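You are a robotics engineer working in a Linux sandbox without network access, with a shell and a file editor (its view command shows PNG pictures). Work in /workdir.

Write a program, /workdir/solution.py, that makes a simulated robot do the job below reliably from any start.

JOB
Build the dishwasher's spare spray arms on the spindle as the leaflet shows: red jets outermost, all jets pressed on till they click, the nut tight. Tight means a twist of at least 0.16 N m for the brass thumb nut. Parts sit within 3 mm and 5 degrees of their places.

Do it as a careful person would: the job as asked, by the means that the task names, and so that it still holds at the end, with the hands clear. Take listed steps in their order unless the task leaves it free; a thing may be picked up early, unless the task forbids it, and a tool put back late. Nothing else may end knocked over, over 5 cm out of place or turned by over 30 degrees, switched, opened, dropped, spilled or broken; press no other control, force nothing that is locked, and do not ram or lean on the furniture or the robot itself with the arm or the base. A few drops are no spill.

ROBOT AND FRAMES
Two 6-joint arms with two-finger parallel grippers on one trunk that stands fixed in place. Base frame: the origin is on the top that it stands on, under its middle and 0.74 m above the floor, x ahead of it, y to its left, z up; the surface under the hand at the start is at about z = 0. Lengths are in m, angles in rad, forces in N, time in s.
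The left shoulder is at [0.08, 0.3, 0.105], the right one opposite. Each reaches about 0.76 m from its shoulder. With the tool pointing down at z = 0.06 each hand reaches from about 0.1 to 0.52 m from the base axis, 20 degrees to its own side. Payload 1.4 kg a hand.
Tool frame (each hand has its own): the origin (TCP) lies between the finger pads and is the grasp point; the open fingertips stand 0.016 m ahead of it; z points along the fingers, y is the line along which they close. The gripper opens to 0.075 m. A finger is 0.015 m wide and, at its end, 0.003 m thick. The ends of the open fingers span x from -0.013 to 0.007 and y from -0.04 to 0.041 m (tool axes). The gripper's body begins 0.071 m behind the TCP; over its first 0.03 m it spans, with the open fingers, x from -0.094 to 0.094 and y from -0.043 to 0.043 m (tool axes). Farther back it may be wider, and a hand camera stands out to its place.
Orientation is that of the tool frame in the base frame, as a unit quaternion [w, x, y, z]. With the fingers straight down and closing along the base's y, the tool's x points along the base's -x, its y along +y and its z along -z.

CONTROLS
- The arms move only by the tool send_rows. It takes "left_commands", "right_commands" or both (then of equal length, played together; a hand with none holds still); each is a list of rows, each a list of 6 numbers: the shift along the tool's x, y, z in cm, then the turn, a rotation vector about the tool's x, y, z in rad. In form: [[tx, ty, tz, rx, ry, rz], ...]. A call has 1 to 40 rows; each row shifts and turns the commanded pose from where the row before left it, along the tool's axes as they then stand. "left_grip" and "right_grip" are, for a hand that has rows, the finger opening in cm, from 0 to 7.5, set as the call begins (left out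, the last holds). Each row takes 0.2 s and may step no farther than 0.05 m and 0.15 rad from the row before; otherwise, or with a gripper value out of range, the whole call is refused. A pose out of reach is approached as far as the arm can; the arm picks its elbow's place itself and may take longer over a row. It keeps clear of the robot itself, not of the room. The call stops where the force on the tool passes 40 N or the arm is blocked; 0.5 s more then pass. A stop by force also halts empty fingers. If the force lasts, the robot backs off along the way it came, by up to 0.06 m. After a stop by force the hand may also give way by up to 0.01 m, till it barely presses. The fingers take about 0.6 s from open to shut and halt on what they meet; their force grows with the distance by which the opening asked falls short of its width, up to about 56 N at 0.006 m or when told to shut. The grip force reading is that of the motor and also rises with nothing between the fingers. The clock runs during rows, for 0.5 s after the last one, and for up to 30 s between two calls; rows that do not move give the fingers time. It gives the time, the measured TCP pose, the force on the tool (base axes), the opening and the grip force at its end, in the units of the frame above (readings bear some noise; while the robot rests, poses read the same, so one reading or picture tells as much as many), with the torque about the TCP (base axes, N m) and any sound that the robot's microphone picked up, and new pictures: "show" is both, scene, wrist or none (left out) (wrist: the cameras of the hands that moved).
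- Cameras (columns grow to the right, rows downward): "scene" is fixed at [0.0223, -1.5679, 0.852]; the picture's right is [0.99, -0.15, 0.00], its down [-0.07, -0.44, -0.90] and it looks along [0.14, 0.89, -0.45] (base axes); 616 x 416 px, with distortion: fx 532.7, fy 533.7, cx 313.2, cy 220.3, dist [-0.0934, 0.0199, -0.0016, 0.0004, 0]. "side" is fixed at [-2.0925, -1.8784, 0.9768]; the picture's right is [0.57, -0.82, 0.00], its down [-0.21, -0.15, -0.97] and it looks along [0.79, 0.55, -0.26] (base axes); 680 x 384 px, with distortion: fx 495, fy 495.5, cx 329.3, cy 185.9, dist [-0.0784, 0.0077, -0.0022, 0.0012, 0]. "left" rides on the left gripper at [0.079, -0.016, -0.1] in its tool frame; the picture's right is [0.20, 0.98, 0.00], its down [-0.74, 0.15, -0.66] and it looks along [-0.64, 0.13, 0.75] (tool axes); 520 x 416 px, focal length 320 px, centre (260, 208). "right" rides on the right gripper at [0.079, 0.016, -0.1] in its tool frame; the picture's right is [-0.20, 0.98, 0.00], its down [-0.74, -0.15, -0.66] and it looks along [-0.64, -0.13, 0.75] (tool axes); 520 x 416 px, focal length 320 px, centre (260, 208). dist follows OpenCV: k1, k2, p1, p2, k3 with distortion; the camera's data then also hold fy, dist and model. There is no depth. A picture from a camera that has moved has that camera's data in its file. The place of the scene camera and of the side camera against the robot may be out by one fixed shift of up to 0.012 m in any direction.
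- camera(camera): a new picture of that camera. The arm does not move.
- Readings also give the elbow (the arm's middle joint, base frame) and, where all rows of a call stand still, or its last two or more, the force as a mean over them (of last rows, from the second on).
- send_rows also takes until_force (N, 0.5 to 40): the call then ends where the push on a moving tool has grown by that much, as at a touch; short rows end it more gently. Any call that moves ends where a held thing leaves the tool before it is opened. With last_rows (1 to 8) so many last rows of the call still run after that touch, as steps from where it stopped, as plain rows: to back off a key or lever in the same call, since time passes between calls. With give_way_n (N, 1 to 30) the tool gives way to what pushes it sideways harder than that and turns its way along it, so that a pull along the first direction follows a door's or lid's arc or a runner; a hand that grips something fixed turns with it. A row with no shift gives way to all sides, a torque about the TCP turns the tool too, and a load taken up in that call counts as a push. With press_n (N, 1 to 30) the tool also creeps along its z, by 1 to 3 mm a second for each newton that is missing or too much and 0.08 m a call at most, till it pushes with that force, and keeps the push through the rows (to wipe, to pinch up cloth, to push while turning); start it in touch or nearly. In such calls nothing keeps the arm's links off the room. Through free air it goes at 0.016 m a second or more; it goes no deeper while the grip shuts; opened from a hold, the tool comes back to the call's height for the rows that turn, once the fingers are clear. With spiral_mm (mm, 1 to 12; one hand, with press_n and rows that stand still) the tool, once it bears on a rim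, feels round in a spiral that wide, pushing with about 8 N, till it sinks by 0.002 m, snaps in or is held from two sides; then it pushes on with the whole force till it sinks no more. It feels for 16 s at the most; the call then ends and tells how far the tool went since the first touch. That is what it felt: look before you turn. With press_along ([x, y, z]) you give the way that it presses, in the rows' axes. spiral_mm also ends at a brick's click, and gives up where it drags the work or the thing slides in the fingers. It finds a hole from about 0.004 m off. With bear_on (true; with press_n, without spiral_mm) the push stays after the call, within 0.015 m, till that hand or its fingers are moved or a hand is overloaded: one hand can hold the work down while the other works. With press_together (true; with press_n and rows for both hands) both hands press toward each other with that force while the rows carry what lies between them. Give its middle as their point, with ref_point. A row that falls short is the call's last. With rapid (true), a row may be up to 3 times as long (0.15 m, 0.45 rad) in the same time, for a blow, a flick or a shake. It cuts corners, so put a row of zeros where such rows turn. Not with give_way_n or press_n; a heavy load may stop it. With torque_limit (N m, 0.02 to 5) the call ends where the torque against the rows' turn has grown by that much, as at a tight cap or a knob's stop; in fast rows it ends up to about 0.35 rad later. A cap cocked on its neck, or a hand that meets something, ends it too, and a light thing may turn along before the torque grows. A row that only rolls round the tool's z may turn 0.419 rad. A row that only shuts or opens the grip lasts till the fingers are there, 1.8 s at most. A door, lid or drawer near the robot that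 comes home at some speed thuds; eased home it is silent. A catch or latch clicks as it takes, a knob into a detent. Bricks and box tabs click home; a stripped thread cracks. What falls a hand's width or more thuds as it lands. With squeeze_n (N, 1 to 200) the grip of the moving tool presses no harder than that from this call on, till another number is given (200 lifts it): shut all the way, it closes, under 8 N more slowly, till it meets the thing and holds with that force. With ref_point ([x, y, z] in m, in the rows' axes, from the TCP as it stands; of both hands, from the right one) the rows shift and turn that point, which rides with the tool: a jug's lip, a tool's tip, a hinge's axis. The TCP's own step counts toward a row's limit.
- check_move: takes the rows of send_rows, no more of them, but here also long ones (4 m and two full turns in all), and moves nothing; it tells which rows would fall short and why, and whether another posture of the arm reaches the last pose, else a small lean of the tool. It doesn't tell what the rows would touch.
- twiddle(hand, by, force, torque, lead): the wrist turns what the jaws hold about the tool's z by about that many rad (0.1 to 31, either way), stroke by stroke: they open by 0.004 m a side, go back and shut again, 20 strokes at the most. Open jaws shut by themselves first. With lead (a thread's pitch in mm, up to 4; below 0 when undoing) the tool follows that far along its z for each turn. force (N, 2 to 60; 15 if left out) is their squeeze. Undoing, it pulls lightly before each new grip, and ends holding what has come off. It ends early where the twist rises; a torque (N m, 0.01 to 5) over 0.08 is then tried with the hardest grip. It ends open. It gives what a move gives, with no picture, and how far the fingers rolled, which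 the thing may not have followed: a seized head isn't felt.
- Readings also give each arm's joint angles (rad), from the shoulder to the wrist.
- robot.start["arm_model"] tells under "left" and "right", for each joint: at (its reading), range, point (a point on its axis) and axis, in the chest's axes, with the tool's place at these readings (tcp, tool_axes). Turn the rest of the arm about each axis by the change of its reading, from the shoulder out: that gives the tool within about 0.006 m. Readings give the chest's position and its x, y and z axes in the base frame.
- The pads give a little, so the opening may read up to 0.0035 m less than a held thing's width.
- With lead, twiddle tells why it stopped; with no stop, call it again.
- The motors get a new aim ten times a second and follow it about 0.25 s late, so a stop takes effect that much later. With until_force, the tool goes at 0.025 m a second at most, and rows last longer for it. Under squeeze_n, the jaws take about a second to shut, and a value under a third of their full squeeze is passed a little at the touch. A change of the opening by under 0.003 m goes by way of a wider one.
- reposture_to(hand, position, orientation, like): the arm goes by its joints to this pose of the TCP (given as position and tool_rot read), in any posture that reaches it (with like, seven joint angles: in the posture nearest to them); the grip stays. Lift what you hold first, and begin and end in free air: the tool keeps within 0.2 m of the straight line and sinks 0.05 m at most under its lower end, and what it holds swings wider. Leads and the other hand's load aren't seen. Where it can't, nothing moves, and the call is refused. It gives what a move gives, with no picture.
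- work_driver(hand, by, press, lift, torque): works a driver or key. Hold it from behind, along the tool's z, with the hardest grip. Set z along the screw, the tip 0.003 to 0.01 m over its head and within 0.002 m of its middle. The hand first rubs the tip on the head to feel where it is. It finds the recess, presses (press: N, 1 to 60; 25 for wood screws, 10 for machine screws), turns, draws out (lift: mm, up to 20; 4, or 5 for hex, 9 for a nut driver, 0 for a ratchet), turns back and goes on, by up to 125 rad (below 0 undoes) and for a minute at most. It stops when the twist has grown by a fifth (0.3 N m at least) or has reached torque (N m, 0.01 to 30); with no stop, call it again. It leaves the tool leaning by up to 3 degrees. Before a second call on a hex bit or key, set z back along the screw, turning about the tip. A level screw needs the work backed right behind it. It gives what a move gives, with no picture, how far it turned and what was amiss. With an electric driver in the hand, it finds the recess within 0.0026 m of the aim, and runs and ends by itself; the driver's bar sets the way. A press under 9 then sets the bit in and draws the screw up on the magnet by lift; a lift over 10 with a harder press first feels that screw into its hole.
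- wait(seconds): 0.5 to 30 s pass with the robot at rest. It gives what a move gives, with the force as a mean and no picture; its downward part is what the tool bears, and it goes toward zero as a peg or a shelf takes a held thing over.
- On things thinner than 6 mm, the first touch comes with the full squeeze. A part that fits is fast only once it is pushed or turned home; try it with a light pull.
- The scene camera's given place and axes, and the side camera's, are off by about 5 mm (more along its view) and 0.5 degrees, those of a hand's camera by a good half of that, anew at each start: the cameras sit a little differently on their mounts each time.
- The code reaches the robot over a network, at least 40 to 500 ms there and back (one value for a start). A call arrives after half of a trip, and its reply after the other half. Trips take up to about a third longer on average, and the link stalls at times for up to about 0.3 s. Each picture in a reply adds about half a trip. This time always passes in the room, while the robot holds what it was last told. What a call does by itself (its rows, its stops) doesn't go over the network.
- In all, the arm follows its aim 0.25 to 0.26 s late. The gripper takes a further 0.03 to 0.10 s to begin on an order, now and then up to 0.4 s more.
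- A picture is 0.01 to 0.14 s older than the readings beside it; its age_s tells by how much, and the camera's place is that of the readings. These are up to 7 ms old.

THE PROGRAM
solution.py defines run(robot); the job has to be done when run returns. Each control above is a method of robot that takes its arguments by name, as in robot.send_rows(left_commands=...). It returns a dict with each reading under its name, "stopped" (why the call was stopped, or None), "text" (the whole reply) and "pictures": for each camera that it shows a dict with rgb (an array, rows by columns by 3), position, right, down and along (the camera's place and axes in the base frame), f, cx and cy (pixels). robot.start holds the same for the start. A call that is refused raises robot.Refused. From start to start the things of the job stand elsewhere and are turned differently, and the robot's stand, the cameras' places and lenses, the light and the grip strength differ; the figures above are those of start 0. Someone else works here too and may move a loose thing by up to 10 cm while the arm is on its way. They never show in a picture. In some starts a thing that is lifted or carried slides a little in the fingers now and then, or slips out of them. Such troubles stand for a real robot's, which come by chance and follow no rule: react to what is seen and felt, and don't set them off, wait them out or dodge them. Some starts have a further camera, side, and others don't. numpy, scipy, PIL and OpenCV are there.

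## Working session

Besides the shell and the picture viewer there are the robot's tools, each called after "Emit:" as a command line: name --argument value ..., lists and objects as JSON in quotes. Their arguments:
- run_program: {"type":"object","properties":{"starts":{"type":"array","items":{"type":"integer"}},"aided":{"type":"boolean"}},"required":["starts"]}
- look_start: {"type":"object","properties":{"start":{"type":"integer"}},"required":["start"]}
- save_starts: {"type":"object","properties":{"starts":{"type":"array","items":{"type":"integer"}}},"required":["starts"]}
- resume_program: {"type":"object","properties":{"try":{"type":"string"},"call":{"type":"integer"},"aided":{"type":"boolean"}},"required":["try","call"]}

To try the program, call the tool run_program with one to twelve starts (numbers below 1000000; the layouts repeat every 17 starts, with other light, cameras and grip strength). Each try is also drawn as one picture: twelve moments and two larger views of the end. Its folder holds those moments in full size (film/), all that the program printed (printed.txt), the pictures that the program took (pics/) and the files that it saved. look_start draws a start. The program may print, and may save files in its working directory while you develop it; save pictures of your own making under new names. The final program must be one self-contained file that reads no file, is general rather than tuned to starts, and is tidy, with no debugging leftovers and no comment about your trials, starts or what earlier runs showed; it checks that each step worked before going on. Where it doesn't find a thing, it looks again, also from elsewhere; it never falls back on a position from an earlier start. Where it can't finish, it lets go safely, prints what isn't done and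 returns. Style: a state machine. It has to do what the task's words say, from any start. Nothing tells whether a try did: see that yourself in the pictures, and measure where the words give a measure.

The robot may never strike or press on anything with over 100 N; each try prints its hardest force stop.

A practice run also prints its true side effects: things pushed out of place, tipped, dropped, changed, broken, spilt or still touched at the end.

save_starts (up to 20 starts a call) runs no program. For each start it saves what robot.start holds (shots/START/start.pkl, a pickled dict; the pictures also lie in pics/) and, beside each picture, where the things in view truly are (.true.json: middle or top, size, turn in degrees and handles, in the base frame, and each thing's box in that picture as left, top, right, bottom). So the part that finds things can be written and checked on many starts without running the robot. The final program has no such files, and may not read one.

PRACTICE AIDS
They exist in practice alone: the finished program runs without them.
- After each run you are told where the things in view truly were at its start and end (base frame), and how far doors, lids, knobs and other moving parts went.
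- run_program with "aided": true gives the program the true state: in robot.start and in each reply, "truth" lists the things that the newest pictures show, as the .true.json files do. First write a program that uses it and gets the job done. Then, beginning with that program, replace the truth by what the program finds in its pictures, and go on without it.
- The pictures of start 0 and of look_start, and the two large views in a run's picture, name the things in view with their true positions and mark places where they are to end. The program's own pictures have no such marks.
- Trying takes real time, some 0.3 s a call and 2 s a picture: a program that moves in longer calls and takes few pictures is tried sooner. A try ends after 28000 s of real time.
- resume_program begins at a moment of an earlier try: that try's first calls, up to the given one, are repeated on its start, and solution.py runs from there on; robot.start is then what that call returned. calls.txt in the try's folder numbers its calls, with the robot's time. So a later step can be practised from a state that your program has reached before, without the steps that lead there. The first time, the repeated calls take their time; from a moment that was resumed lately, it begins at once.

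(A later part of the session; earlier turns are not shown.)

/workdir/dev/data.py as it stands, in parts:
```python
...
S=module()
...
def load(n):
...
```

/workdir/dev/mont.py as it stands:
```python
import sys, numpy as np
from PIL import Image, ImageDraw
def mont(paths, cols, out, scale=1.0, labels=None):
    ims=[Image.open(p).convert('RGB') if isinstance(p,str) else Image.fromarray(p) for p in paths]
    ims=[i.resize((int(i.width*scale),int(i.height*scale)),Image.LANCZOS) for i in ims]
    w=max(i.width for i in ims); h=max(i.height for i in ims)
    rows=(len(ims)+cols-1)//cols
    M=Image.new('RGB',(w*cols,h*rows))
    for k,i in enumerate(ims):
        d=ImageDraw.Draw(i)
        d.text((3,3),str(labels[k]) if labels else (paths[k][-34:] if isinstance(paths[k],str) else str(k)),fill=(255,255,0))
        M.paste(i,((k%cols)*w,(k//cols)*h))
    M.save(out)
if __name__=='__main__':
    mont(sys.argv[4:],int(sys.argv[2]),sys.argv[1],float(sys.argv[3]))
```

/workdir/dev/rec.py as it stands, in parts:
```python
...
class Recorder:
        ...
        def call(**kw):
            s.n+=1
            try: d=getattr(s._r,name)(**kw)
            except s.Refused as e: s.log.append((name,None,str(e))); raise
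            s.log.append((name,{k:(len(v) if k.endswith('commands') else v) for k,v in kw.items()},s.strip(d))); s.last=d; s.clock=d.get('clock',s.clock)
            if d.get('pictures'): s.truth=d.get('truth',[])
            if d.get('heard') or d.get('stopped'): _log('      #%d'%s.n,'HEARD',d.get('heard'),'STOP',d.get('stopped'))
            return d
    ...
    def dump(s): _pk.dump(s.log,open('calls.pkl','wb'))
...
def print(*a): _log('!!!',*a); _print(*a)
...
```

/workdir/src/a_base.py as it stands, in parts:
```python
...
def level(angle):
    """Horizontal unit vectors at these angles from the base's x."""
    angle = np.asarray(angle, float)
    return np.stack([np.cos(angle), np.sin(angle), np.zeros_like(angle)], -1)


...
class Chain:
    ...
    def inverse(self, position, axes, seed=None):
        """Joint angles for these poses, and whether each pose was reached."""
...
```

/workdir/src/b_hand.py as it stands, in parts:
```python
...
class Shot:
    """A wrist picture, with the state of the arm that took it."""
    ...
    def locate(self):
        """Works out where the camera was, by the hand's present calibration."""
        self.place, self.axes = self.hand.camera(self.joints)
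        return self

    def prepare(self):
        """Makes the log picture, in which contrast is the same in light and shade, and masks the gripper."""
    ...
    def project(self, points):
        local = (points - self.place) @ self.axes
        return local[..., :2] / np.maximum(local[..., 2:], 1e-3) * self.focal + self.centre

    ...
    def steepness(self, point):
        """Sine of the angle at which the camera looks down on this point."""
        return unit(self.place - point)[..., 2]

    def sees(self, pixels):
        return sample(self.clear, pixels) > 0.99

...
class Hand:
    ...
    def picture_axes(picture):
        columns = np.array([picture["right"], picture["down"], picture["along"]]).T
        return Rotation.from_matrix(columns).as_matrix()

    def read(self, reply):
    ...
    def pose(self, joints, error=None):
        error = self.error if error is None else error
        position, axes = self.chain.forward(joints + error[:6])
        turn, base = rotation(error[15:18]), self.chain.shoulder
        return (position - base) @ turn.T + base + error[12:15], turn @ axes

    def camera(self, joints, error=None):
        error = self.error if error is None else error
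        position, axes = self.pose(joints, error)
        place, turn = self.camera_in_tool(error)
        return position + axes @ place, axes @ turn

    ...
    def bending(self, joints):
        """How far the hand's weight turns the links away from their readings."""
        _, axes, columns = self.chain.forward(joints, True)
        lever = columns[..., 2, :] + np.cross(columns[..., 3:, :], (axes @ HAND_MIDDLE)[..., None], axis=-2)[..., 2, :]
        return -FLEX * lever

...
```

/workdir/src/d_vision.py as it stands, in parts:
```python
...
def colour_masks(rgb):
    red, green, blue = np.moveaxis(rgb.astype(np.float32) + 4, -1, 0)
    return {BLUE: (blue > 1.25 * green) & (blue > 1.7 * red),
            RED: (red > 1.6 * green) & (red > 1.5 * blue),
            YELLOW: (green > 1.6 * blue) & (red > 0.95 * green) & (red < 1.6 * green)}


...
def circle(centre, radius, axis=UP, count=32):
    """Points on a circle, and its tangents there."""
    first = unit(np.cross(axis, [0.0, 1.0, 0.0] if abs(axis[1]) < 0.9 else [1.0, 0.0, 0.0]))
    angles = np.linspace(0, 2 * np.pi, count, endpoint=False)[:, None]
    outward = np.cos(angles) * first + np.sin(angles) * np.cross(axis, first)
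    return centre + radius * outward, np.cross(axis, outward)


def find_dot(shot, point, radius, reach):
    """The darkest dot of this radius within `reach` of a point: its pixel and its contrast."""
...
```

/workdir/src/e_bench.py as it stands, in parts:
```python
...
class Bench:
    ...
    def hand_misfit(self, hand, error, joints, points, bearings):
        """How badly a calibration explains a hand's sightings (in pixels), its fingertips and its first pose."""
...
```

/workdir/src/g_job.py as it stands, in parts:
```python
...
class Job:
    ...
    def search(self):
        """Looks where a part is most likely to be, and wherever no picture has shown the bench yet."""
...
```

```bash
cd /workdir && cat > dev/runs.py <<'E'
"""helpers to read a dev run: shots with truth, saved jobs"""
import sys; sys.path.insert(0,'dev')
from data import *
import json,io,re
KN={'slide ring':S.RING,'wide wash arm':S.WIDE,'spacer bush':S.BUSH,'thin rinse arm':S.THIN,'brass thumb nut':S.NUT,'wash jet':S.BLUE,'drive jet':S.RED,'rinse jet':S.YELLOW}
_K={k.name:k for k in S.PARTS+(S.SPINDLE,)}
class U(pickle.Unpickler):
    def persistent_load(s,p): return _K[p[1]] if p[0]=='kind' else getattr(S,p[1])
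def job_at(f,n=None):
    L=sorted(glob.glob(f+'/job_*.pkl')); p=L[-1] if n is None else max([x for x in L if int(x[-7:-4])<=n],default=L[0])
    j=U(io.BytesIO(pickle.load(open(p,'rb')))).load()
    for w in j.window.values(): w.clear=np.unpackbits(w.clear).reshape(416,520).astype(np.float32)
    return j
def states(f):
    return [(int(m[1]),m[2]) for m in (re.match(r'#(\d+) t=\d+ cpu=\d+ (\w+)',l) for l in open(f+'/log.txt')) if m]
def pictures(f,hands):
    """yields call number, state, shot, truth, path"""
    log=pickle.load(open(f+'/calls.pkl','rb')); st=states(f); H={h.side:h for h in hands}
    P=sorted((p for p in glob.glob(f+'/pics/*.png') if '/000_' not in p),key=lambda p:int(os.path.basename(p).split('_')[0])); i=0
    links=pickle.load(open(f+'/links.pkl','rb')) if os.path.exists(f+'/links.pkl') else {}
    for n,(name,kw,d) in enumerate(log):
        if n==0 or not isinstance(d,dict): continue
        for side,pic in (d.get('pictures') or {}).items():
            p=P[i]; i+=1; assert side in p,(p,n)
            h=H[side]; ax=h.picture_axes(pic)@h.mount[1].T; seed=np.array(d[side+'_joint angles'])[h.chain.used] if side+'_joint angles' in d else h.joints
            q=h.chain.inverse(pic['position']-ax@h.mount[0],ax,seed)[0]; h.joints=q
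            s=S.Shot(h,cv2.imread(p)[...,::-1].copy(),links.get(n,q+h.bending(q)),d.get(side+'_width',.075),pic['f'],np.array([259.5,207.5])).locate(); s.q=q
            yield n,([x for k,x in st if k<n] or [''])[-1],s,d.get('truth',[]),p
E
cat > dev/ev_cal.py <<'E'
from runs import *
from scipy.optimize import least_squares
def gather(f):
    J=job_at(f); out=[]
    for n,st,s,T,p in pictures(f,J.hands):
        s.prepare()
        for t in T:
            k=KN.get(t['name'])
            if k is None or not k.is_jet or t['tilt']>2: continue
            top=np.array(t['centre'][:2]+[t['foot_top_z'][1]])
            if not s.sees(s.project(top)) or s.steepness(top)<.35 or (top-s.place)@s.axes[:,2]<.05: continue
            u,c=S.find_dot(s,top,k.hole,.006)
            if c>.06 and S.colour_masks(s.rgb[int(u[1])-4:int(u[1])+5,int(u[0])-4:int(u[0])+5])[k].mean()>.3: out.append((n,st,s.hand.side,s.joints,top,u,k.name,s.opening,s.q))
    return out
if __name__=='__main__':
  for f in sys.argv[1:]:
    O=gather(f); pickle.dump(O,open(f+'/dots.pkl','wb')); J=job_at(f)
    for h in J.hands:
        o=[x for x in O if x[2]==h.side]; Q,P,UV=(np.array([x[i] for x in o]) for i in (3,4,5)); st=np.array([x[1] for x in o])
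        def res(x):
            p,R=h.camera(Q,x); X=np.einsum('nj,nji->ni',P-p,R); return (X[:,:2]/X[:,2:]*319.7+[259.5,207.5]-UV)*X[:,2:]/319.7*1e3,X[:,2]
        def pri(x): return J.bench.hand_misfit(h,x,Q[:1],P[:1],UV[:1])[1]
        r=least_squares(lambda x:np.r_[res(x)[0].ravel()/.5,pri(x)],h.error,loss='soft_l1',x_scale=S.ERROR_SPREAD)
        for nm,x in (('run',h.error),('fit',r.x)):
            e,d=res(x); print(f,h.side,nm,len(o),'off',np.degrees(x[:6]),'cam',x[6:9]*1e3,np.degrees(x[9:12]),'base',x[12:15]*1e3,np.degrees(x[15:]),'tips',pri(x)[-4:]/2)
            print('    ',' | '.join('%s %s n%d m%s s%s'%(a,b,m.sum(),np.median(e[m],0).round(1),(1.5*np.median(np.abs(e[m]-np.median(e[m],0)),0)).round(1)) for a in ('SURVEY','FETCH','GRASP','CARRY','PRESS') for b,m in (('near',(st==a)&(d<.19)),('far',(st==a)&(d>=.19))) if m.sum()>2))
E
python3 dev/ev_cal.py runs/025_start9 runs/025_start0 runs/025_start4
```

```text
runs/025_start9 right run 208 off [-0.01 -0.14  0.13 -3.41 -0.62 -3.28] cam [ 5.35 -0.62 -1.34] [ 0.18  0.69 -0.99] base [-12.17  -0.09   2.01] [-0.26 -0.68 -0.02] tips [-2.5  -1.47 -1.45  1.26]
     SURVEY far n50 m[-0.7  0. ] s[1.4 1.7] | FETCH near n15 m[-0.2 -1.1] s[1.  0.4] | FETCH far n3 m[ 0.7 -0.7] s[1.  0.2] | GRASP near n9 m[-0.7 -0.7] s[1.5 0.3] | CARRY near n37 m[-1.4 -1.1] s[0.8 0.5] | CARRY far n19 m[-1.  -0.8] s[1.  0.3] | PRESS near n10 m[ 0.6 -1.1] s[1.  0.8] | PRESS far n11 m[-0.5 -0.9] s[0.7 0.3]
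runs/025_start9 right fit 208 off [-0.17 -0.1   0.09 -3.38 -0.77 -4.04] cam [ 5.57  1.11 -1.59] [ 0.15  0.26 -0.64] base [-13.84   0.54   1.63] [-0.29 -0.71 -0.17] tips [-3.24 -0.41 -3.3   1.26]
     SURVEY far n50 m[0. 0.] s[0.6 1.1] | FETCH near n15 m[ 0.3 -0.1] s[0.5 0.3] | FETCH far n3 m[1.1 0.1] s[0.3 0.5] | GRASP near n9 m[0.2 0.3] s[0.7 0.3] | CARRY near n37 m[-0.2 -0.1] s[0.7 0.6] | CARRY far n19 m[-0.5  0.2] s[0.6 0.3] | PRESS near n10 m[-0.   0.2] s[0.5 0.7] | PRESS far n11 m[0.4 0. ] s[0.3 0.2]
runs/025_start9 left run 67 off [ 0.   -0.13  0.3  -1.29 -0.27  1.69] cam [-1.46  1.67  2.63] [-0.54 -0.89  0.37] base [-3.56  2.28 -0.66] [ 0.32 -1.11 -0.  ] tips [ 0.6   0.26  1.74 -0.75]
     SURVEY far n25 m[ 0.3 -0.7] s[0.8 1.2] | FETCH near n3 m[-1.8  0. ] s[0.3 0.1] | CARRY near n4 m[-0.4 -0.3] s[0.3 0.5] | CARRY far n5 m[-1.4 -0.9] s[0.5 0.7] | PRESS near n5 m[-0.4  0.3] s[0.5 0.4] | PRESS far n7 m[0.3 0.1] s[0.8 0.1]
runs/025_start9 left fit 67 off [-0.06 -0.72  0.5  -1.25 -0.39  1.33] cam [-1.42  0.54  2.49] [-0.56 -0.64  0.29] base [-3.34  1.29 -1.68] [ 0.47 -0.78  0.06] tips [ 2.12  0.34  2.64 -0.37]
     SURVEY far n25 m[ 0.1 -0.1] s[0.6 1.4] | FETCH near n3 m[-1.4 -0.1] s[0.5 0.3] | CARRY near n4 m[0.  0.1] s[0.2 0.2] | CARRY far n5 m[-1.1 -0.8] s[0.6 0.9] | PRESS near n5 m[-0.2  0.4] s[0.4 0.4] | PRESS far n7 m[0.4 0. ] s[0.8 0.3]
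runs/025_start0 right run 200 off [-0.07  0.84 -0.1  -2.48 -0.85  0.67] cam [-5.35 -2.89  4.94] [-0.11  0.47 -0.05] base [-9.52 -2.15  2.05] [ 0.02 -1.29 -0.07] tips [-1.39 -0.77 -0.19  0.04]
     SURVEY far n52 m[-0.5  0.3] s[1.3 1.4] | FETCH near n12 m[-0.4 -0.9] s[1.  0.6] | FETCH far n6 m[-0.9 -0.8] s[1.1 0.7] | GRASP near n10 m[-0.2 -0.9] s[0.7 0.7] | CARRY near n29 m[-0.3 -1.1] s[0.9 0.7] | CARRY far n21 m[-0.5 -1.4] s[0.5 0.4] | PRESS near n9 m[ 0.5 -1.2] s[0.4 0.8] | PRESS far n20 m[-0.4 -1.3] s[0.6 0.4]
runs/025_start0 right fit 200 off [-0.16  0.7  -0.2  -2.29 -0.82  0.75] cam [-5.09 -2.75  5.41] [-0.17  0.52 -0.15] base [-10.77  -1.36  -0.8 ] [-0.04 -1.6  -0.16] tips [-1.94 -0.05 -0.41  1.15]
     SURVEY far n52 m[-0.   0.2] s[0.9 0.8] | FETCH near n12 m[-0.1  0. ] s[0.5 0.3] | FETCH far n6 m[ 0.  -0.2] s[1.  0.2] | GRASP near n10 m[0.  0.2] s[0.6 0.4] | CARRY near n29 m[0.  0.1] s[0.5 0.3] | CARRY far n21 m[ 0.1 -0.3] s[0.3 0.3] | PRESS near n9 m[-0.2  0.1] s[0.6 0.5] | PRESS far n20 m[ 0.2 -0.2] s[0.3 0.2]
runs/025_start0 left run 89 off [-0.02 -0.11  0.78  1.86 -0.27 -1.92] cam [-2.7   1.84  0.83] [-0.18 -0.23  0.3 ] base [11.73 -0.18 -1.45] [ 0.16 -0.93  0.02] tips [ 0.89  0.92  0.16 -0.2 ]
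     SURVEY far n43 m[ 0.3 -0.2] s[0.7 1.1] | FETCH near n5 m[-1.1 -0.3] s[1.2 0.3] | GRASP near n4 m[-1.1 -0.2] s[1.  0.4] | CARRY near n6 m[-0.9 -0.8] s[0.4 0.4] | CARRY far n9 m[-1.  -0.2] s[0.9 0.3] | PRESS near n4 m[ 0.  -1.4] s[0.2 0.1] | PRESS far n7 m[-0.2 -0.4] s[0.7 0.9]
runs/025_start0 left fit 89 off [ 0.02  0.06  0.58  2.08 -0.2  -1.41] cam [-2.22  2.19  1.36] [-0.24 -0.45  0.71] base [11.83 -0.22 -4.46] [-0.11 -1.31 -0.02] tips [0.59 2.78 0.35 0.18]
     SURVEY far n43 m[ 0.1 -0. ] s[0.5 0.8] | FETCH near n5 m[-0.6  0.1] s[0.8 0.1] | GRASP near n4 m[-0.2  0.4] s[0.9 0.2] | CARRY near n6 m[-0.  -0.3] s[0.2 0.4] | CARRY far n9 m[-0.3 -0.2] s[1.2 0.3] | PRESS near n4 m[ 0.8 -0.8] s[0.2 0.1] | PRESS far n7 m[ 0.3 -0.6] s[1.  0.3]
runs/025_start4 right run 98 off [-0.08  1.08  1.07  1.43  0.08 -1.89] cam [ 2.35  0.93 -3.63] [ 0.42 -0.72  0.43] base [12.16  3.16 -1.55] [ 0.18 -2.07 -0.08] tips [1.66 1.07 0.63 0.14]
     SURVEY far n32 m[0.5 0.3] s[0.7 1.2] | FETCH near n5 m[-0.3 -0.2] s[0.5 0.3] | FETCH far n3 m[-0.1  0. ] s[2.5 0.3] | GRASP near n3 m[-0.8  0.4] s[0.2 0.7] | CARRY near n17 m[-0.  -1.7] s[0.5 0.4] | CARRY far n12 m[ 0.1 -1.1] s[1.8 1.1] | PRESS near n5 m[-0.6 -0.2] s[0.4 0.6] | PRESS far n6 m[ 0.4 -0.9] s[0.4 0.2]
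runs/025_start4 right fit 98 off [-0.08  1.26  0.31  2.02  0.03 -2.03] cam [ 3.4   0.43 -3.52] [ 0.16 -0.57  0.69] base [12.24  3.29 -4.01] [-0.15 -2.16 -0.08] tips [2.42 1.67 0.83 0.25]
     SURVEY far n32 m[-0.1  0. ] s[0.8 1.2] | FETCH near n5 m[-0.  0.] s[0.6 0.5] | FETCH far n3 m[-0.3 -0.5] s[1.8 0. ] | GRASP near n3 m[-0.   0.2] s[0.2 0.3] | CARRY near n17 m[-0.1 -0.3] s[0.5 0.3] | CARRY far n12 m[ 0.4 -0.5] s[1.1 0.5] | PRESS near n5 m[-0.   0.2] s[0.2 0.2] | PRESS far n6 m[0.  0.2] s[0.1 0.3]
runs/025_start4 left run 200 off [-0.08 -0.3   0.05  1.99 -0.54  0.13] cam [ 6.74 -2.02 -4.44] [-0.18  0.65 -0.2 ] base [ 8.46 -0.42 -1.93] [ 0.21 -0.48  0.08] tips [-1.15 -0.81 -0.44  0.54]
     SURVEY far n35 m[0.2 0.2] s[0.5 0.7] | FETCH near n19 m[0.6 0. ] s[0.8 0.5] | FETCH far n8 m[ 0.4 -0.3] s[0.8 0.3] | GRASP near n17 m[-0.1  0.3] s[0.4 0.3] | GRASP far n4 m[-0.1  0.7] s[0.6 0.2] | CARRY near n30 m[ 0.7 -0.1] s[0.5 0.6] | CARRY far n22 m[ 0.6 -0.5] s[1.  0.6] | PRESS near n9 m[ 0.1 -0.4] s[0.8 0.7] | PRESS far n15 m[ 0.  -0.5] s[1.  0.6]
runs/025_start4 left fit 200 off [-0.11 -0.4   0.07  2.03 -0.4   0.24] cam [ 6.9  -1.5  -5.13] [-0.12  0.57 -0.29] base [ 8.17 -1.45 -2.89] [ 0.26 -0.52  0.11] tips [-1.46 -1.35 -1.38  0.19]
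     SURVEY far n35 m[0.1 0.1] s[0.4 0.8] | FETCH near n19 m[0.1 0. ] s[1.1 0.2] | FETCH far n8 m[-0.1 -0.1] s[0.8 0.4] | GRASP near n17 m[-0.3  0.3] s[0.3 0.3] | GRASP far n4 m[-0.7  0.6] s[0.5 0.2] | CARRY near n29 m[0.4 0.1] s[0.6 0.4] | CARRY far n23 m[ 0.3 -0.3] s[1.2 0.6] | PRESS near n9 m[-0.1 -0.1] s[0.6 0.6] | PRESS far n15 m[-0.2 -0.4] s[0.8 0.8]/workdir/dev/ev_cal.py:13: RuntimeWarning: Mean of empty slice.
  if c>.06 and S.colour_masks(s.rgb[int(u[1])-4:int(u[1])+5,int(u[0])-4:int(u[0])+5])[k].mean()>.3: out.append((n,st,s.hand.side,s.joints,top,u,k.name,s.opening,s.q))
numpy/_core/_methods.py:144: RuntimeWarning: invalid value encountered in scalar divide
  ret = ret.dtype.type(ret / rcount)
```

```bash
cd /workdir && cat > dev/pic.py <<'E'
"""python3 dev/pic.py run cols scale call...  -> /tmp/m.png ; the pictures of these call numbers"""
import sys,glob,os,pickle,cv2,numpy as np
def paths(f):
    log=pickle.load(open(f+'/calls.pkl','rb')); P=sorted((p for p in glob.glob(f+'/pics/*.png') if '/000_' not in p),key=lambda p:int(os.path.basename(p).split('_')[0])); N=[n for n,(a,b,d) in enumerate(log) if n and isinstance(d,dict) for _ in (d.get('pictures') or {})]
    return dict(zip(N,P))
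if __name__=='__main__':
    f,cols,sc=sys.argv[1],int(sys.argv[2]),float(sys.argv[3]); P=paths(f); ims=[]
    crop=os.environ.get('CROP')
    for n in map(int,sys.argv[4:]):
        im=cv2.imread(P[n])
        if crop: x0,y0,x1,y1=map(int,crop.split(',')); im=im[y0:y1,x0:x1]
        im=cv2.resize(im,None,fx=sc,fy=sc,interpolation=cv2.INTER_CUBIC if sc>1 else cv2.INTER_AREA); cv2.putText(im,str(n),(3,14),0,.5,(0,255,255),1); ims.append(im)
    while len(ims)%cols: ims.append(0*ims[0])
    cv2.imwrite('/tmp/m.png',np.vstack([np.hstack(ims[i:i+cols]) for i in range(0,len(ims),cols)]))
E
sed -n 253,290p runs/025_start4/log.txt | cut -c1-180; python3 dev/pic.py runs/025_start4 3 1 296 300 303 306 383 477
```

```text
      held #303 shift None foot [ 5.2 -0.1 23.4] w 30.9 true-believed [ 1.2  0.2 -0.1] tilt 17 yaw -175.0
!!! the thin rinse arm has shifted in the fingers
#303 t=1066 cpu=102 FIND_SPOT
#303 t=1066 cpu=102 CARRY
      look #306 spindle [] arms [] new []
      held #306 shift None foot [ 5.2 -0.1 23.4] w 30.9 true-believed [0.5 1.5 0.3] tilt 17 yaw -86.0
#306 t=1076 cpu=103 PUT_DOWN
      settle #307 z 34 miss [ 1.9 -2.  -1. ] sag [ 1. -2. -0. -4.  3. -8.]
      settle #309 z 26 miss [ 1.2 -0.8  0.5] sag [  6.  -2.   5. -13.   1. -11.]
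      look #311 spindle [] arms [] new [('thin rinse arm', array([235.6, 191.4,  23. ]))]
#311 t=1094 cpu=103 CHOOSE
   plan thin rinse arm left cost 0.5 tilt 0.30 open 46 at [235.6 191.4  23. ] yaw 275 -> [388.5  40.   80. ] 
#311 t=1094 cpu=104 FETCH
      look #315 spindle [] arms [('wide', 267.6, [(-91.0, 0)])] new []
    true-believed [ 0.7 -2.2  0.2] tilt 0 yaw -84.0
#315 t=1114 cpu=105 GRASP
      settle #317 z 42 miss [-0.7  0.7  0.3] sag [-7.  4. -7. -2. -8. -7.]
      settle #319 z 24 miss [-0.  -0.8  0.3] sag [-13.   4.  -3.   1.  -9. -11.]
      held #320 shift [-0.5 -0.1  0.2] foot [ 2.9 -0.1 22. ] w 31.2 true-believed [ 0.8 -3.3  0.1] tilt 0 yaw -84.0
#320 t=1132 cpu=105 CARRY
      look #323 spindle [] arms [('wide', 268.8, [(-91.0, 0)])] new []
      held #323 shift [ 0.1 -0.  -0. ] foot [ 3.  -0.1 21.9] w 31.2 true-believed [ 3.4  2.  -0.2] tilt 2 yaw 0.0
#323 t=1143 cpu=106 THREAD
      settle #326 z 137 miss [-0.1 -0.7  2.1] sag [ -8. -11.  -8.  -2.   3.  -2.]
      settle #327 z 124 miss [-0.3  0.5 -0.7] sag [ -6. -11. -11.  -1.   4.  -3.]
      settle #329 z 114 miss [-1.7 -0.2  0.2] sag [ -9.  -8. -18.  -2.  12.  -8.]
      settle #331 z 105 miss [-1.5 -0.3 -0.1] sag [-11.  -6. -17.  -8.  16.  -7.]
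#333 t=1178 cpu=106 CHECK_STACK
      look #333 spindle [(array([-1.9,  0.1]), 0.69)] arms [('wide', 269.2, [(-91.0, 0)]), ('thin', -0.1, [(0.0, 0)])] new []
#333 t=1178 cpu=106 CHOOSE
   plan yellow rinse jet right cost 0.8 tilt 0.30 open 28 at [ 335.7 -260.1   18. ] yaw 15 -> [276.4  40.1  92. ] 
#333 t=1178 cpu=108 FETCH
      look #336 spindle [] arms [] new []
    true-believed [0.3 0.  0.6] tilt 0 yaw 174.0
#336 t=1191 cpu=109 GRASP
      settle #338 z 37 miss [-1.2  0.6 -1.9] sag [ -3.   0.  -8.   1.  -1. -11.]
      settle #339 z 23 miss [0.4 0.9 0.6] sag [ -5.   0.  -7.  -0.  -1. -10.]
      held #340 shift [-1.  -0.3  0.3] foot [ 2.2 -0.3 21.5] w 12.4 true-believed [ 0.6 -1.1  0.8] tilt 2 yaw 171.0
```

View /tmp/m.png

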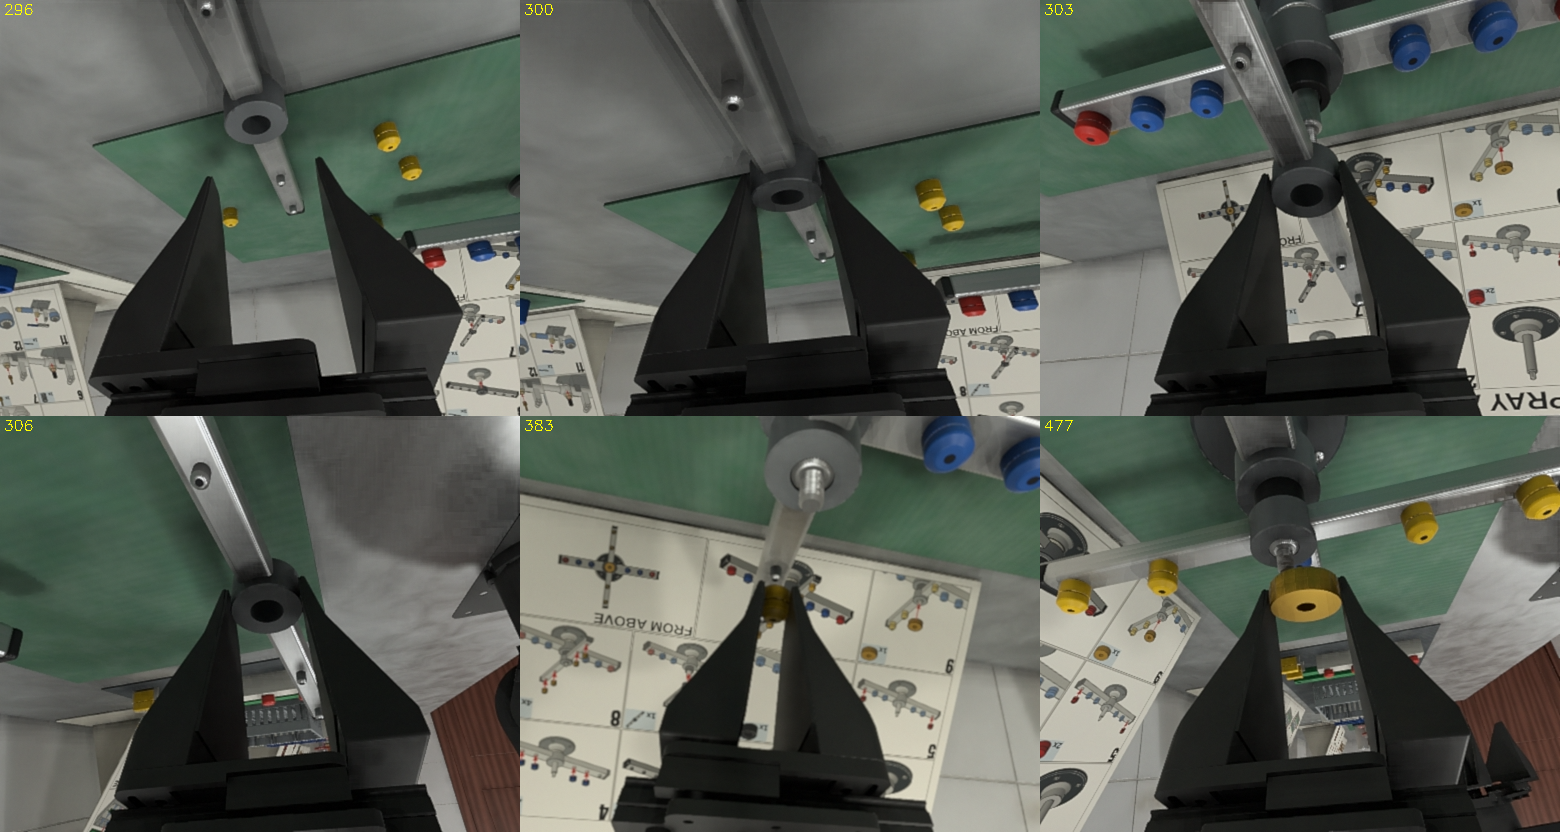

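```bash
cd /workdir && cat > dev/ev_nip.py <<'E'
from runs import *
ims=[]
for f in sys.argv[1:]:
    J=job_at(f); log=open(f+'/log.txt').read()
    for n,st,s,T,p in pictures(f,J.hands):
        if st!='CARRY' or not re.search(r'#%d t=\d+ cpu=\d+ PRESS'%n,log): continue
        pos,ax=s.hand.pose(s.joints); c=pos+ax@[0,0,.02]; N=[]
        for t in T:
            k=KN.get(t['name'])
            if k and k.is_arm and t['centre'][2]>.04: N+=[(np.array(t['centre'][:2]+[k.seat+k.height])+d*S.level(np.radians(t['yaw'])),k) for d in k.nipples]
        if not N: continue
        q,k=min(N,key=lambda x:np.linalg.norm(x[0]-c)); s.prepare(); u=s.project(q); v,con=S.find_dot(s,q,.0014,.003)
        im=cv2.resize(cv2.getRectSubPix(s.rgb,(44,60),(u[0],u[1]+8)),None,fx=3,fy=3,interpolation=cv2.INTER_CUBIC)[...,::-1].copy()
        cv2.circle(im,tuple(((v-u+[21.5,21.5])*3+1).round().astype(int)),1,(0,0,255),-1); cv2.putText(im,'%d %.2f'%(n,con),(2,174),0,.45,(255,255,255),1); ims.append(im)
while len(ims)%12: ims.append(0*ims[0])
cv2.imwrite('/tmp/m.png',np.vstack([np.hstack(ims[i:i+12]) for i in range(0,len(ims),12)]))
E
python3 dev/ev_nip.py runs/025_start*
```

```text
(no output)
```

View /tmp/m.png

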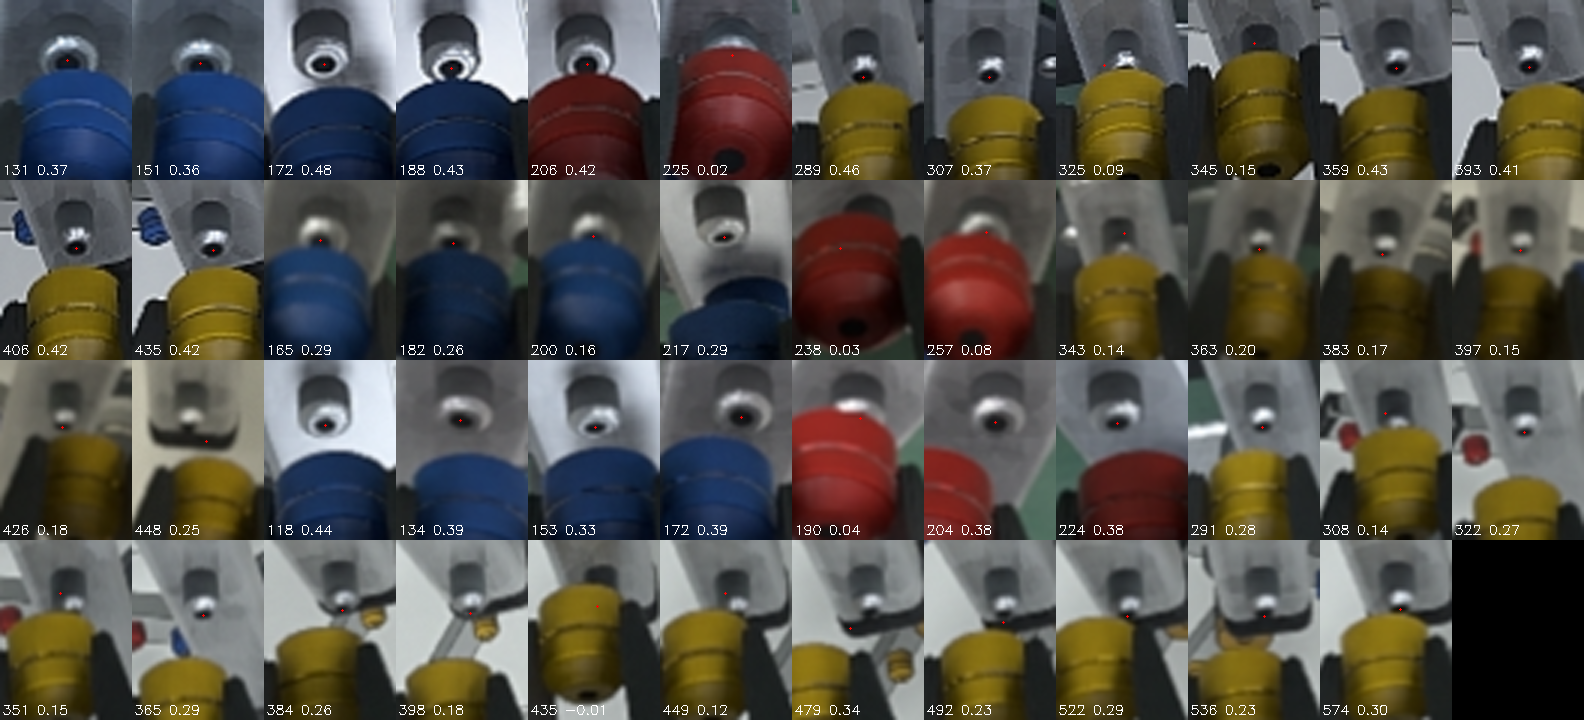

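```bash
cd /workdir && cat > dev/ev_sag.py <<'E'
from runs import *
for f in sys.argv[1:]:
    J=job_at(f); log=pickle.load(open(f+'/calls.pkl','rb')); D={'left':[],'right':[]}; st=states(f); first=None
    for l in open(f+'/log.txt'):
        m=re.match(r'\s+settle #(\d+) z (\d+) miss \[(.*?)\] sag \[(.*?)\]',l)
        if not m: continue
        n=int(m[1]); name,kw,d=log[n]; side='left' if 'left_commands' in kw else 'right'; s=[x for k,x in st if k<n][-1]
        if s=='THREAD' and int(m[2])<132: continue
        if s in('TURN_ARM','PUT_DOWN'): continue
        h=[h for h in J.hands if h.side==side][0]; D[side].append(np.r_[np.array(d[side+'_joint angles'])[h.chain.used],np.array(m[4].split(),float),int(m[2]),s=='GRASP'])
    for side,A in D.items():
        A=np.array(A); print(f,side)
        if f.endswith('4') and side=='left': print(A[np.argsort(A[:,12])].round(1))
        for g in (0,1): print(g,A[A[:,13]==g].mean(0).round(1),A[A[:,13]==g][:,6:12].std(0).round(1))
E
python3 dev/ev_sag.py runs/025_start*
```

```text
runs/025_start0 left
0 [  0.9   0.6   1.1   1.2   1.5  -0.5   2.  -12.8  -4.    0.8  -1.8  -2.2  99.    0. ] [1.6 4.5 5.8 3.8 2.5 1.8]
1 [ 0.4  0.4  1.6  0.9  1.7  0.8 -1.1  5.1 -3.4  1.2  5.5 -0.2 28.9  1. ] [3.3 4.6 4.1 3.7 2.3 3.9]
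runs/025_start0 right
0 [  0.5   0.3   1.4   1.2   1.6  -0.1  -6.9  -9.9  -7.5   3.2  -2.6  -1.9 119.5   0. ] [4.4 5.8 4.  2.7 4.5 4.2]
1 [ 0.5  0.3  1.7  0.9  1.5 -0.3 -4.2  1.3 -1.9 -1.2 -3.8 -3.6 31.1  1. ] [4.9 5.2 5.6 3.4 4.  5.7]
runs/025_start4 left
[[ -0.1   0.    2.2   0.8   2.    1.4   4.   -5.   -2.    3.    7.    2.   22.    1. ]
 [  0.1   0.5   1.6   1.    1.6   0.9  -3.    4.    0.   -4.   -3.   -3.   22.    1. ]
 [  0.5   0.3   1.8   0.8   1.6   0.2  -0.    2.    2.   -3.    2.    1.   23.    1. ]
 [  0.4   0.2   2.1   0.4   1.1  -0.8  -4.   -3.    5.   -5.   -6.   -1.   23.    1. ]
 [  0.5   0.8   1.    1.    1.4  -0.5  -8.   -7.    9.   -5.   -9.   -5.   23.    1. ]
 [ -0.2   0.4   1.7   0.8   1.6  -0.2  -6.    7.   -6.    2.   -2.   -7.   23.    1. ]
 [  0.9   0.4   1.7   0.8   1.5  -0.4  -3.    3.    0.   -3.    2.   -2.   23.    1. ]
 [  0.5   0.8   1.1   1.    1.4  -0.5  -4.  -20.    9.   -5.   -4.    1.   23.    1. ]
 [  1.    0.4   1.7   0.7   1.6  -0.   -2.    0.    0.   -2.   -4.   -3.   23.    1. ]
 [  1.   -0.1   2.3   0.7   2.    1.2  -7.   -1.    1.   -6.   -4.   -5.   23.    1. ]
 [  1.1   0.6   1.5   0.6   1.5  -0.2  -6.    6.   -3.   -3.   -9.   -3.   23.    1. ]
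 [  1.1   0.4   1.8   0.9   1.5  -0.7  -8.    9.   -8.    1.   -5.   -8.   23.    1. ]
 [  1.    0.6   1.5   0.6   1.6  -0.   -7.    2.  -11.    5.   -6.   -3.   24.    1. ]
 [  1.2   0.5   1.5   0.8   1.7   0.4  -4.    7.   -4.    0.    3.   -3.   24.    1. ]
 [  0.5  -0.3   2.5   0.8   1.3  -1.  -13.    4.   -3.    1.   -9.  -11.   24.    1. ]
 [  0.4  -0.3   2.4   0.7   1.4  -0.7  -7.   -7.    2.    0.   -6.   -5.   28.    1. ]
 [ -0.1   0.    2.2   0.8   2.    1.4   0.   -6.   -1.    0.    5.    1.   31.    1. ]
 [  0.1   0.5   1.6   1.    1.6   0.9  -4.    2.    2.   -6.   -1.   -3.   36.    1. ]
 [  0.9   0.4   1.7   0.9   1.5  -0.4  -4.    2.   -0.   -1.    2.   -2.   37.    1. ]
 [  0.5   0.8   1.    1.    1.4  -0.5  -3.  -15.   -1.   -0.   -7.   -4.   37.    1. ]
 [  0.5   0.3   1.8   0.9   1.6   0.2   1.    1.    2.   -3.    2.    1.   37.    1. ]
 [  0.5   0.2   2.1   0.5   1.1  -0.8  -1.    3.    0.   -1.   -5.    2.   37.    1. ]
 [ -0.2   0.4   1.7   0.9   1.5  -0.2  -4.    6.   -4.   -3.   -1.   -3.   37.    1. ]
 [  0.5   0.8   1.    1.    1.4  -0.5  -3.  -20.    6.   -6.   -5.   -1.   37.    1. ]
 [  1.   -0.1   2.3   0.8   2.    1.2  -4.    4.    0.   -6.   -1.   -3.   37.    1. ]
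 [  1.1   0.3   1.7   0.9   1.5  -0.7  -6.    6.   -7.    1.   -0.   -6.   37.    1. ]
 [  1.1   0.5   1.5   0.6   1.5  -0.2  -5.    6.   -2.   -3.   -5.   -5.   37.    1. ]
 [  1.    0.5   1.5   0.6   1.6  -0.   -6.   12.   -9.   -0.   -2.   -3.   38.    1. ]
 [  1.    0.4   1.6   0.8   1.6  -0.   -3.    0.    3.   -6.   -2.   -3.   38.    1. ]
 [  1.2   0.5   1.5   0.8   1.7   0.4  -3.    3.   -2.   -2.    1.   -4.   38.    1. ]
 [  0.5  -0.3   2.4   0.9   1.3  -1.   -7.    4.   -7.   -2.   -8.   -7.   42.    1. ]
 [  0.4  -0.3   2.4   0.8   1.4  -0.7  -7.   -9.    5.    0.   -4.   -3.   48.    1. ]
 [  0.5   0.4   1.5   1.1   1.4  -1.1  -5.    1.   -2.   -2.   -5.   -8.   86.    0. ]
 [  0.8   0.6   1.1   1.1   1.4  -0.8  -1.  -17.    3.   -6.   -7.   -5.   87.    0. ]
 [  0.5   0.4   1.5   1.2   1.6  -1.1  -8.   -3.   -5.    1.   -4.   -6.   87.    0. ]
 [  0.6   0.4   1.4   1.2   1.4  -1.   -4.   -8.    1.   -6.   -5.   -3.   87.    0. ]
 [  0.7   0.5   1.2   1.    1.8   0.6  -0.   -5.  -11.    2.    2.    1.  120.    0. ]
 [  0.6   0.5   1.2   1.    1.7   0.3  -6.   -9.  -11.    2.   -4.   -3.  120.    0. ]
 [  0.8   0.4   1.4   1.3   1.7   0.7  -7.   -8.   -6.   -0.    3.    2.  122.    0. ]
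 [  0.7   0.5   1.2   1.    1.8   0.6  -1.   -2.   -9.   -1.   -4.   -1.  122.    0. ]
 [  0.6   0.7   0.9   1.1   1.7   0.3  -1.   -9.   -1.   -6.   -7.   -0.  123.    0. ]
 [  0.7   0.3   1.5   0.9   1.5  -0.1   1.   -5.    6.   -6.   -1.   -1.  134.    0. ]
 [  0.7   0.4   1.3   1.1   1.5  -0.1  -4.  -14.   -3.    0.   -6.   -1.  135.    0. ]
 [  0.7   0.5   1.2   1.2   1.8   0.7  -8.  -11.   -8.   -2.    3.   -2.  137.    0. ]
 [  0.7   0.5   1.2   1.2   1.4  -0.5   0.  -20.   -5.   -7.   -3.   -0.  140.    0. ]]
0 [  0.6   0.5   1.3   1.1   1.6  -0.1  -3.4  -8.5  -3.9  -2.4  -2.9  -2.1 115.4   0. ] [3.1 5.7 5.1 3.2 3.4 2.8]
1 [ 0.6  0.3  1.8  0.8  1.5 -0.1 -4.3  0.  -0.8 -1.9 -2.6 -3.1 30.6  1. ] [3.1 7.6 4.7 2.8 4.1 2.9]
runs/025_start4 right
0 [  0.7   0.5   1.2   1.1   1.3  -0.4   0.   -2.7  -6.2   2.3   0.3  -6.5 119.5   0. ] [3.1 6.8 6.7 2.1 6.  2.3]
1 [ 0.5  0.2  1.8  0.8  1.6  0.  -0.8  3.  -2.7 -0.7  1.6 -6.2 30.8  1. ] [5.4 4.8 4.2 2.8 5.2 5.9]
runs/025_start9 left
0 [ 0.7  0.5  1.3  1.1  1.4 -0.7  3.6 -3.  -2.2 -3.2 -0.4 -0.6 97.   0. ] [2.4 8.1 2.  2.1 3.1 1.9]
1 [ 0.5  0.6  1.4  0.9  1.5 -0.3  1.8  3.8  0.1 -4.8  1.5 -0.1 29.1  1. ] [2.5 5.4 2.4 2.  3.5 2.3]
runs/025_start9 right
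0 [  0.5   0.6   1.1   1.2   1.7   0.2   6.8  -9.8  -6.3  -3.1   3.8   1.8 120.    0. ] [3.3 7.  8.  4.4 5.6 5.5]
1 [ 0.6  0.4  1.7  0.7  1.5 -0.1  3.4  5.1 -2.4 -4.3  3.  -1.9 30.8  1. ] [3.6 3.8 3.  3.4 3.8 4.2]
```

```bash
cd /workdir && cat > dev/ev_grip.py <<'E'
from runs import *
for f in sys.argv[1:]:
    log=pickle.load(open(f+'/calls.pkl','rb')); out=[]
    for n,(name,kw,d) in enumerate(log):
        for side in('left','right'):
            if kw and kw.get(side+'_grip')==0 and kw.get('show')=='wrist':
                p=np.array(d[side+'_position']); b=np.array(log[n-1][2][side+'_position']); T=[t for t in d['truth'] if t['name'] in KN]
                if not T: continue
                t=min(T,key=lambda t:np.linalg.norm(t['centre']-p)); out.append('%s %s %s'%(t['name'][:5],((p-b)*1e3).round(1),t['foot_top_z'][1]))
    print(f,' | '.join(out))
E
python3 dev/ev_grip.py runs/025_start*; python3 dev/pic.py runs/025_start0 3 1 45 47 51 56 59 269
```

```text
runs/025_start0 slide [ 0.4 -0.2  0. ] 0.013 | rinse [-0.2  0.2  0. ] 0.019 | brass [ 0.  -0.2  0. ] 0.018 | wide  [-0.7  0.1  0.1] 0.029 | wash  [0.2 0.2 0. ] 0.019 | wash  [ 0.1 -0.1  0. ] 0.019 | wash  [0.  0.1 0. ] 0.019 | wash  [-0.2  0.1 -0.1] 0.019 | drive [ 0.  -0.1 -0.1] 0.019 | drive [ 0.4  0.3 -0.2] 0.019 | space [-0.2 -0.1 -0.1] 0.016 | thin  [-0.8 -0.3 -0.3] 0.023 | rinse [ 0.  -0.1  0. ] 0.019 | rinse [0.1 0.1 0. ] 0.019 | rinse [-0.1 -0.4  0. ] 0.018 | rinse [0.2 0.  0.1] 0.02 | rinse [-0.3  0.3  0.1] 0.019 | rinse [-0.2  0.  -0.1] 0.019 | brass [0.1 0.3 0.1] 0.018
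runs/025_start4 slide [-0.3 -1.   0. ] 0.013 | wash  [ 0.1  0.3 -0.1] 0.02 | rinse [ 0.  -0.1  0. ] 0.019 | rinse [ 1.4 -0.7  2.8] 0.019 | rinse [ 0.  -0.2  0.2] 0.02 | slide [0. 0. 0.] 0.038 | wide  [-0.4  0.1  0. ] 0.029 | wash  [ 0.1 -0.4  0. ] 0.019 | wash  [ 0.1 -0.2  0. ] 0.019 | wash  [0.3 0.1 0. ] 0.019 | wash  [ 0.   0.1 -0.1] 0.019 | drive [0.  0.5 0.1] 0.019 | drive [0.3 0.  0.1] 0.019 | space [-0.2 -0.1  0. ] 0.019 | thin  [-0.2  0.1  0. ] 0.026 | thin  [0.6 0.  0.2] 0.023 | rinse [0.2 0.2 0.2] 0.02 | rinse [-0.4 -0.3  0. ] 0.019 | rinse [0.  0.  0.2] 0.019 | rinse [0.2 0.  0.1] 0.019 | rinse [-0.3 -0.3  0.2] 0.019 | brass [ 0.7  0.2 -0.3] 0.018
runs/025_start9 slide [0.1 0.4 0. ] 0.012 | drive [ 0.4 -0.2 -0.1] 0.019 | wide  [ 0.1 -0.1  0. ] 0.026 | wash  [ 0.3 -0.1  0. ] 0.019 | wash  [-0.1 -0.3  0. ] 0.019 | wash  [-0.4  0.3  0. ] 0.019 | wash  [ 0.4 -0.2  1. ] 0.018 | drive [0. 0. 0.] 0.019 | drive [-0.1  0.  -0.1] 0.019 | space [0.3 0.  0. ] 0.019 | thin  [ 0.3 -0.4  0. ] 0.023 | rinse [ 0.2 -0.7  0. ] 0.019 | rinse [-0.1  0.2  0.1] 0.019 | rinse [-0.3  0.  -0.1] 0.019 | rinse [ 0.1 -0.4  0. ] 0.019 | rinse [-0.5  0.3  0.1] 0.02 | rinse [0.  0.1 0. ] 0.019 | rinse [0. 0. 0.] 0.019 | rinse [0.3 0.  0. ] 0.019
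```

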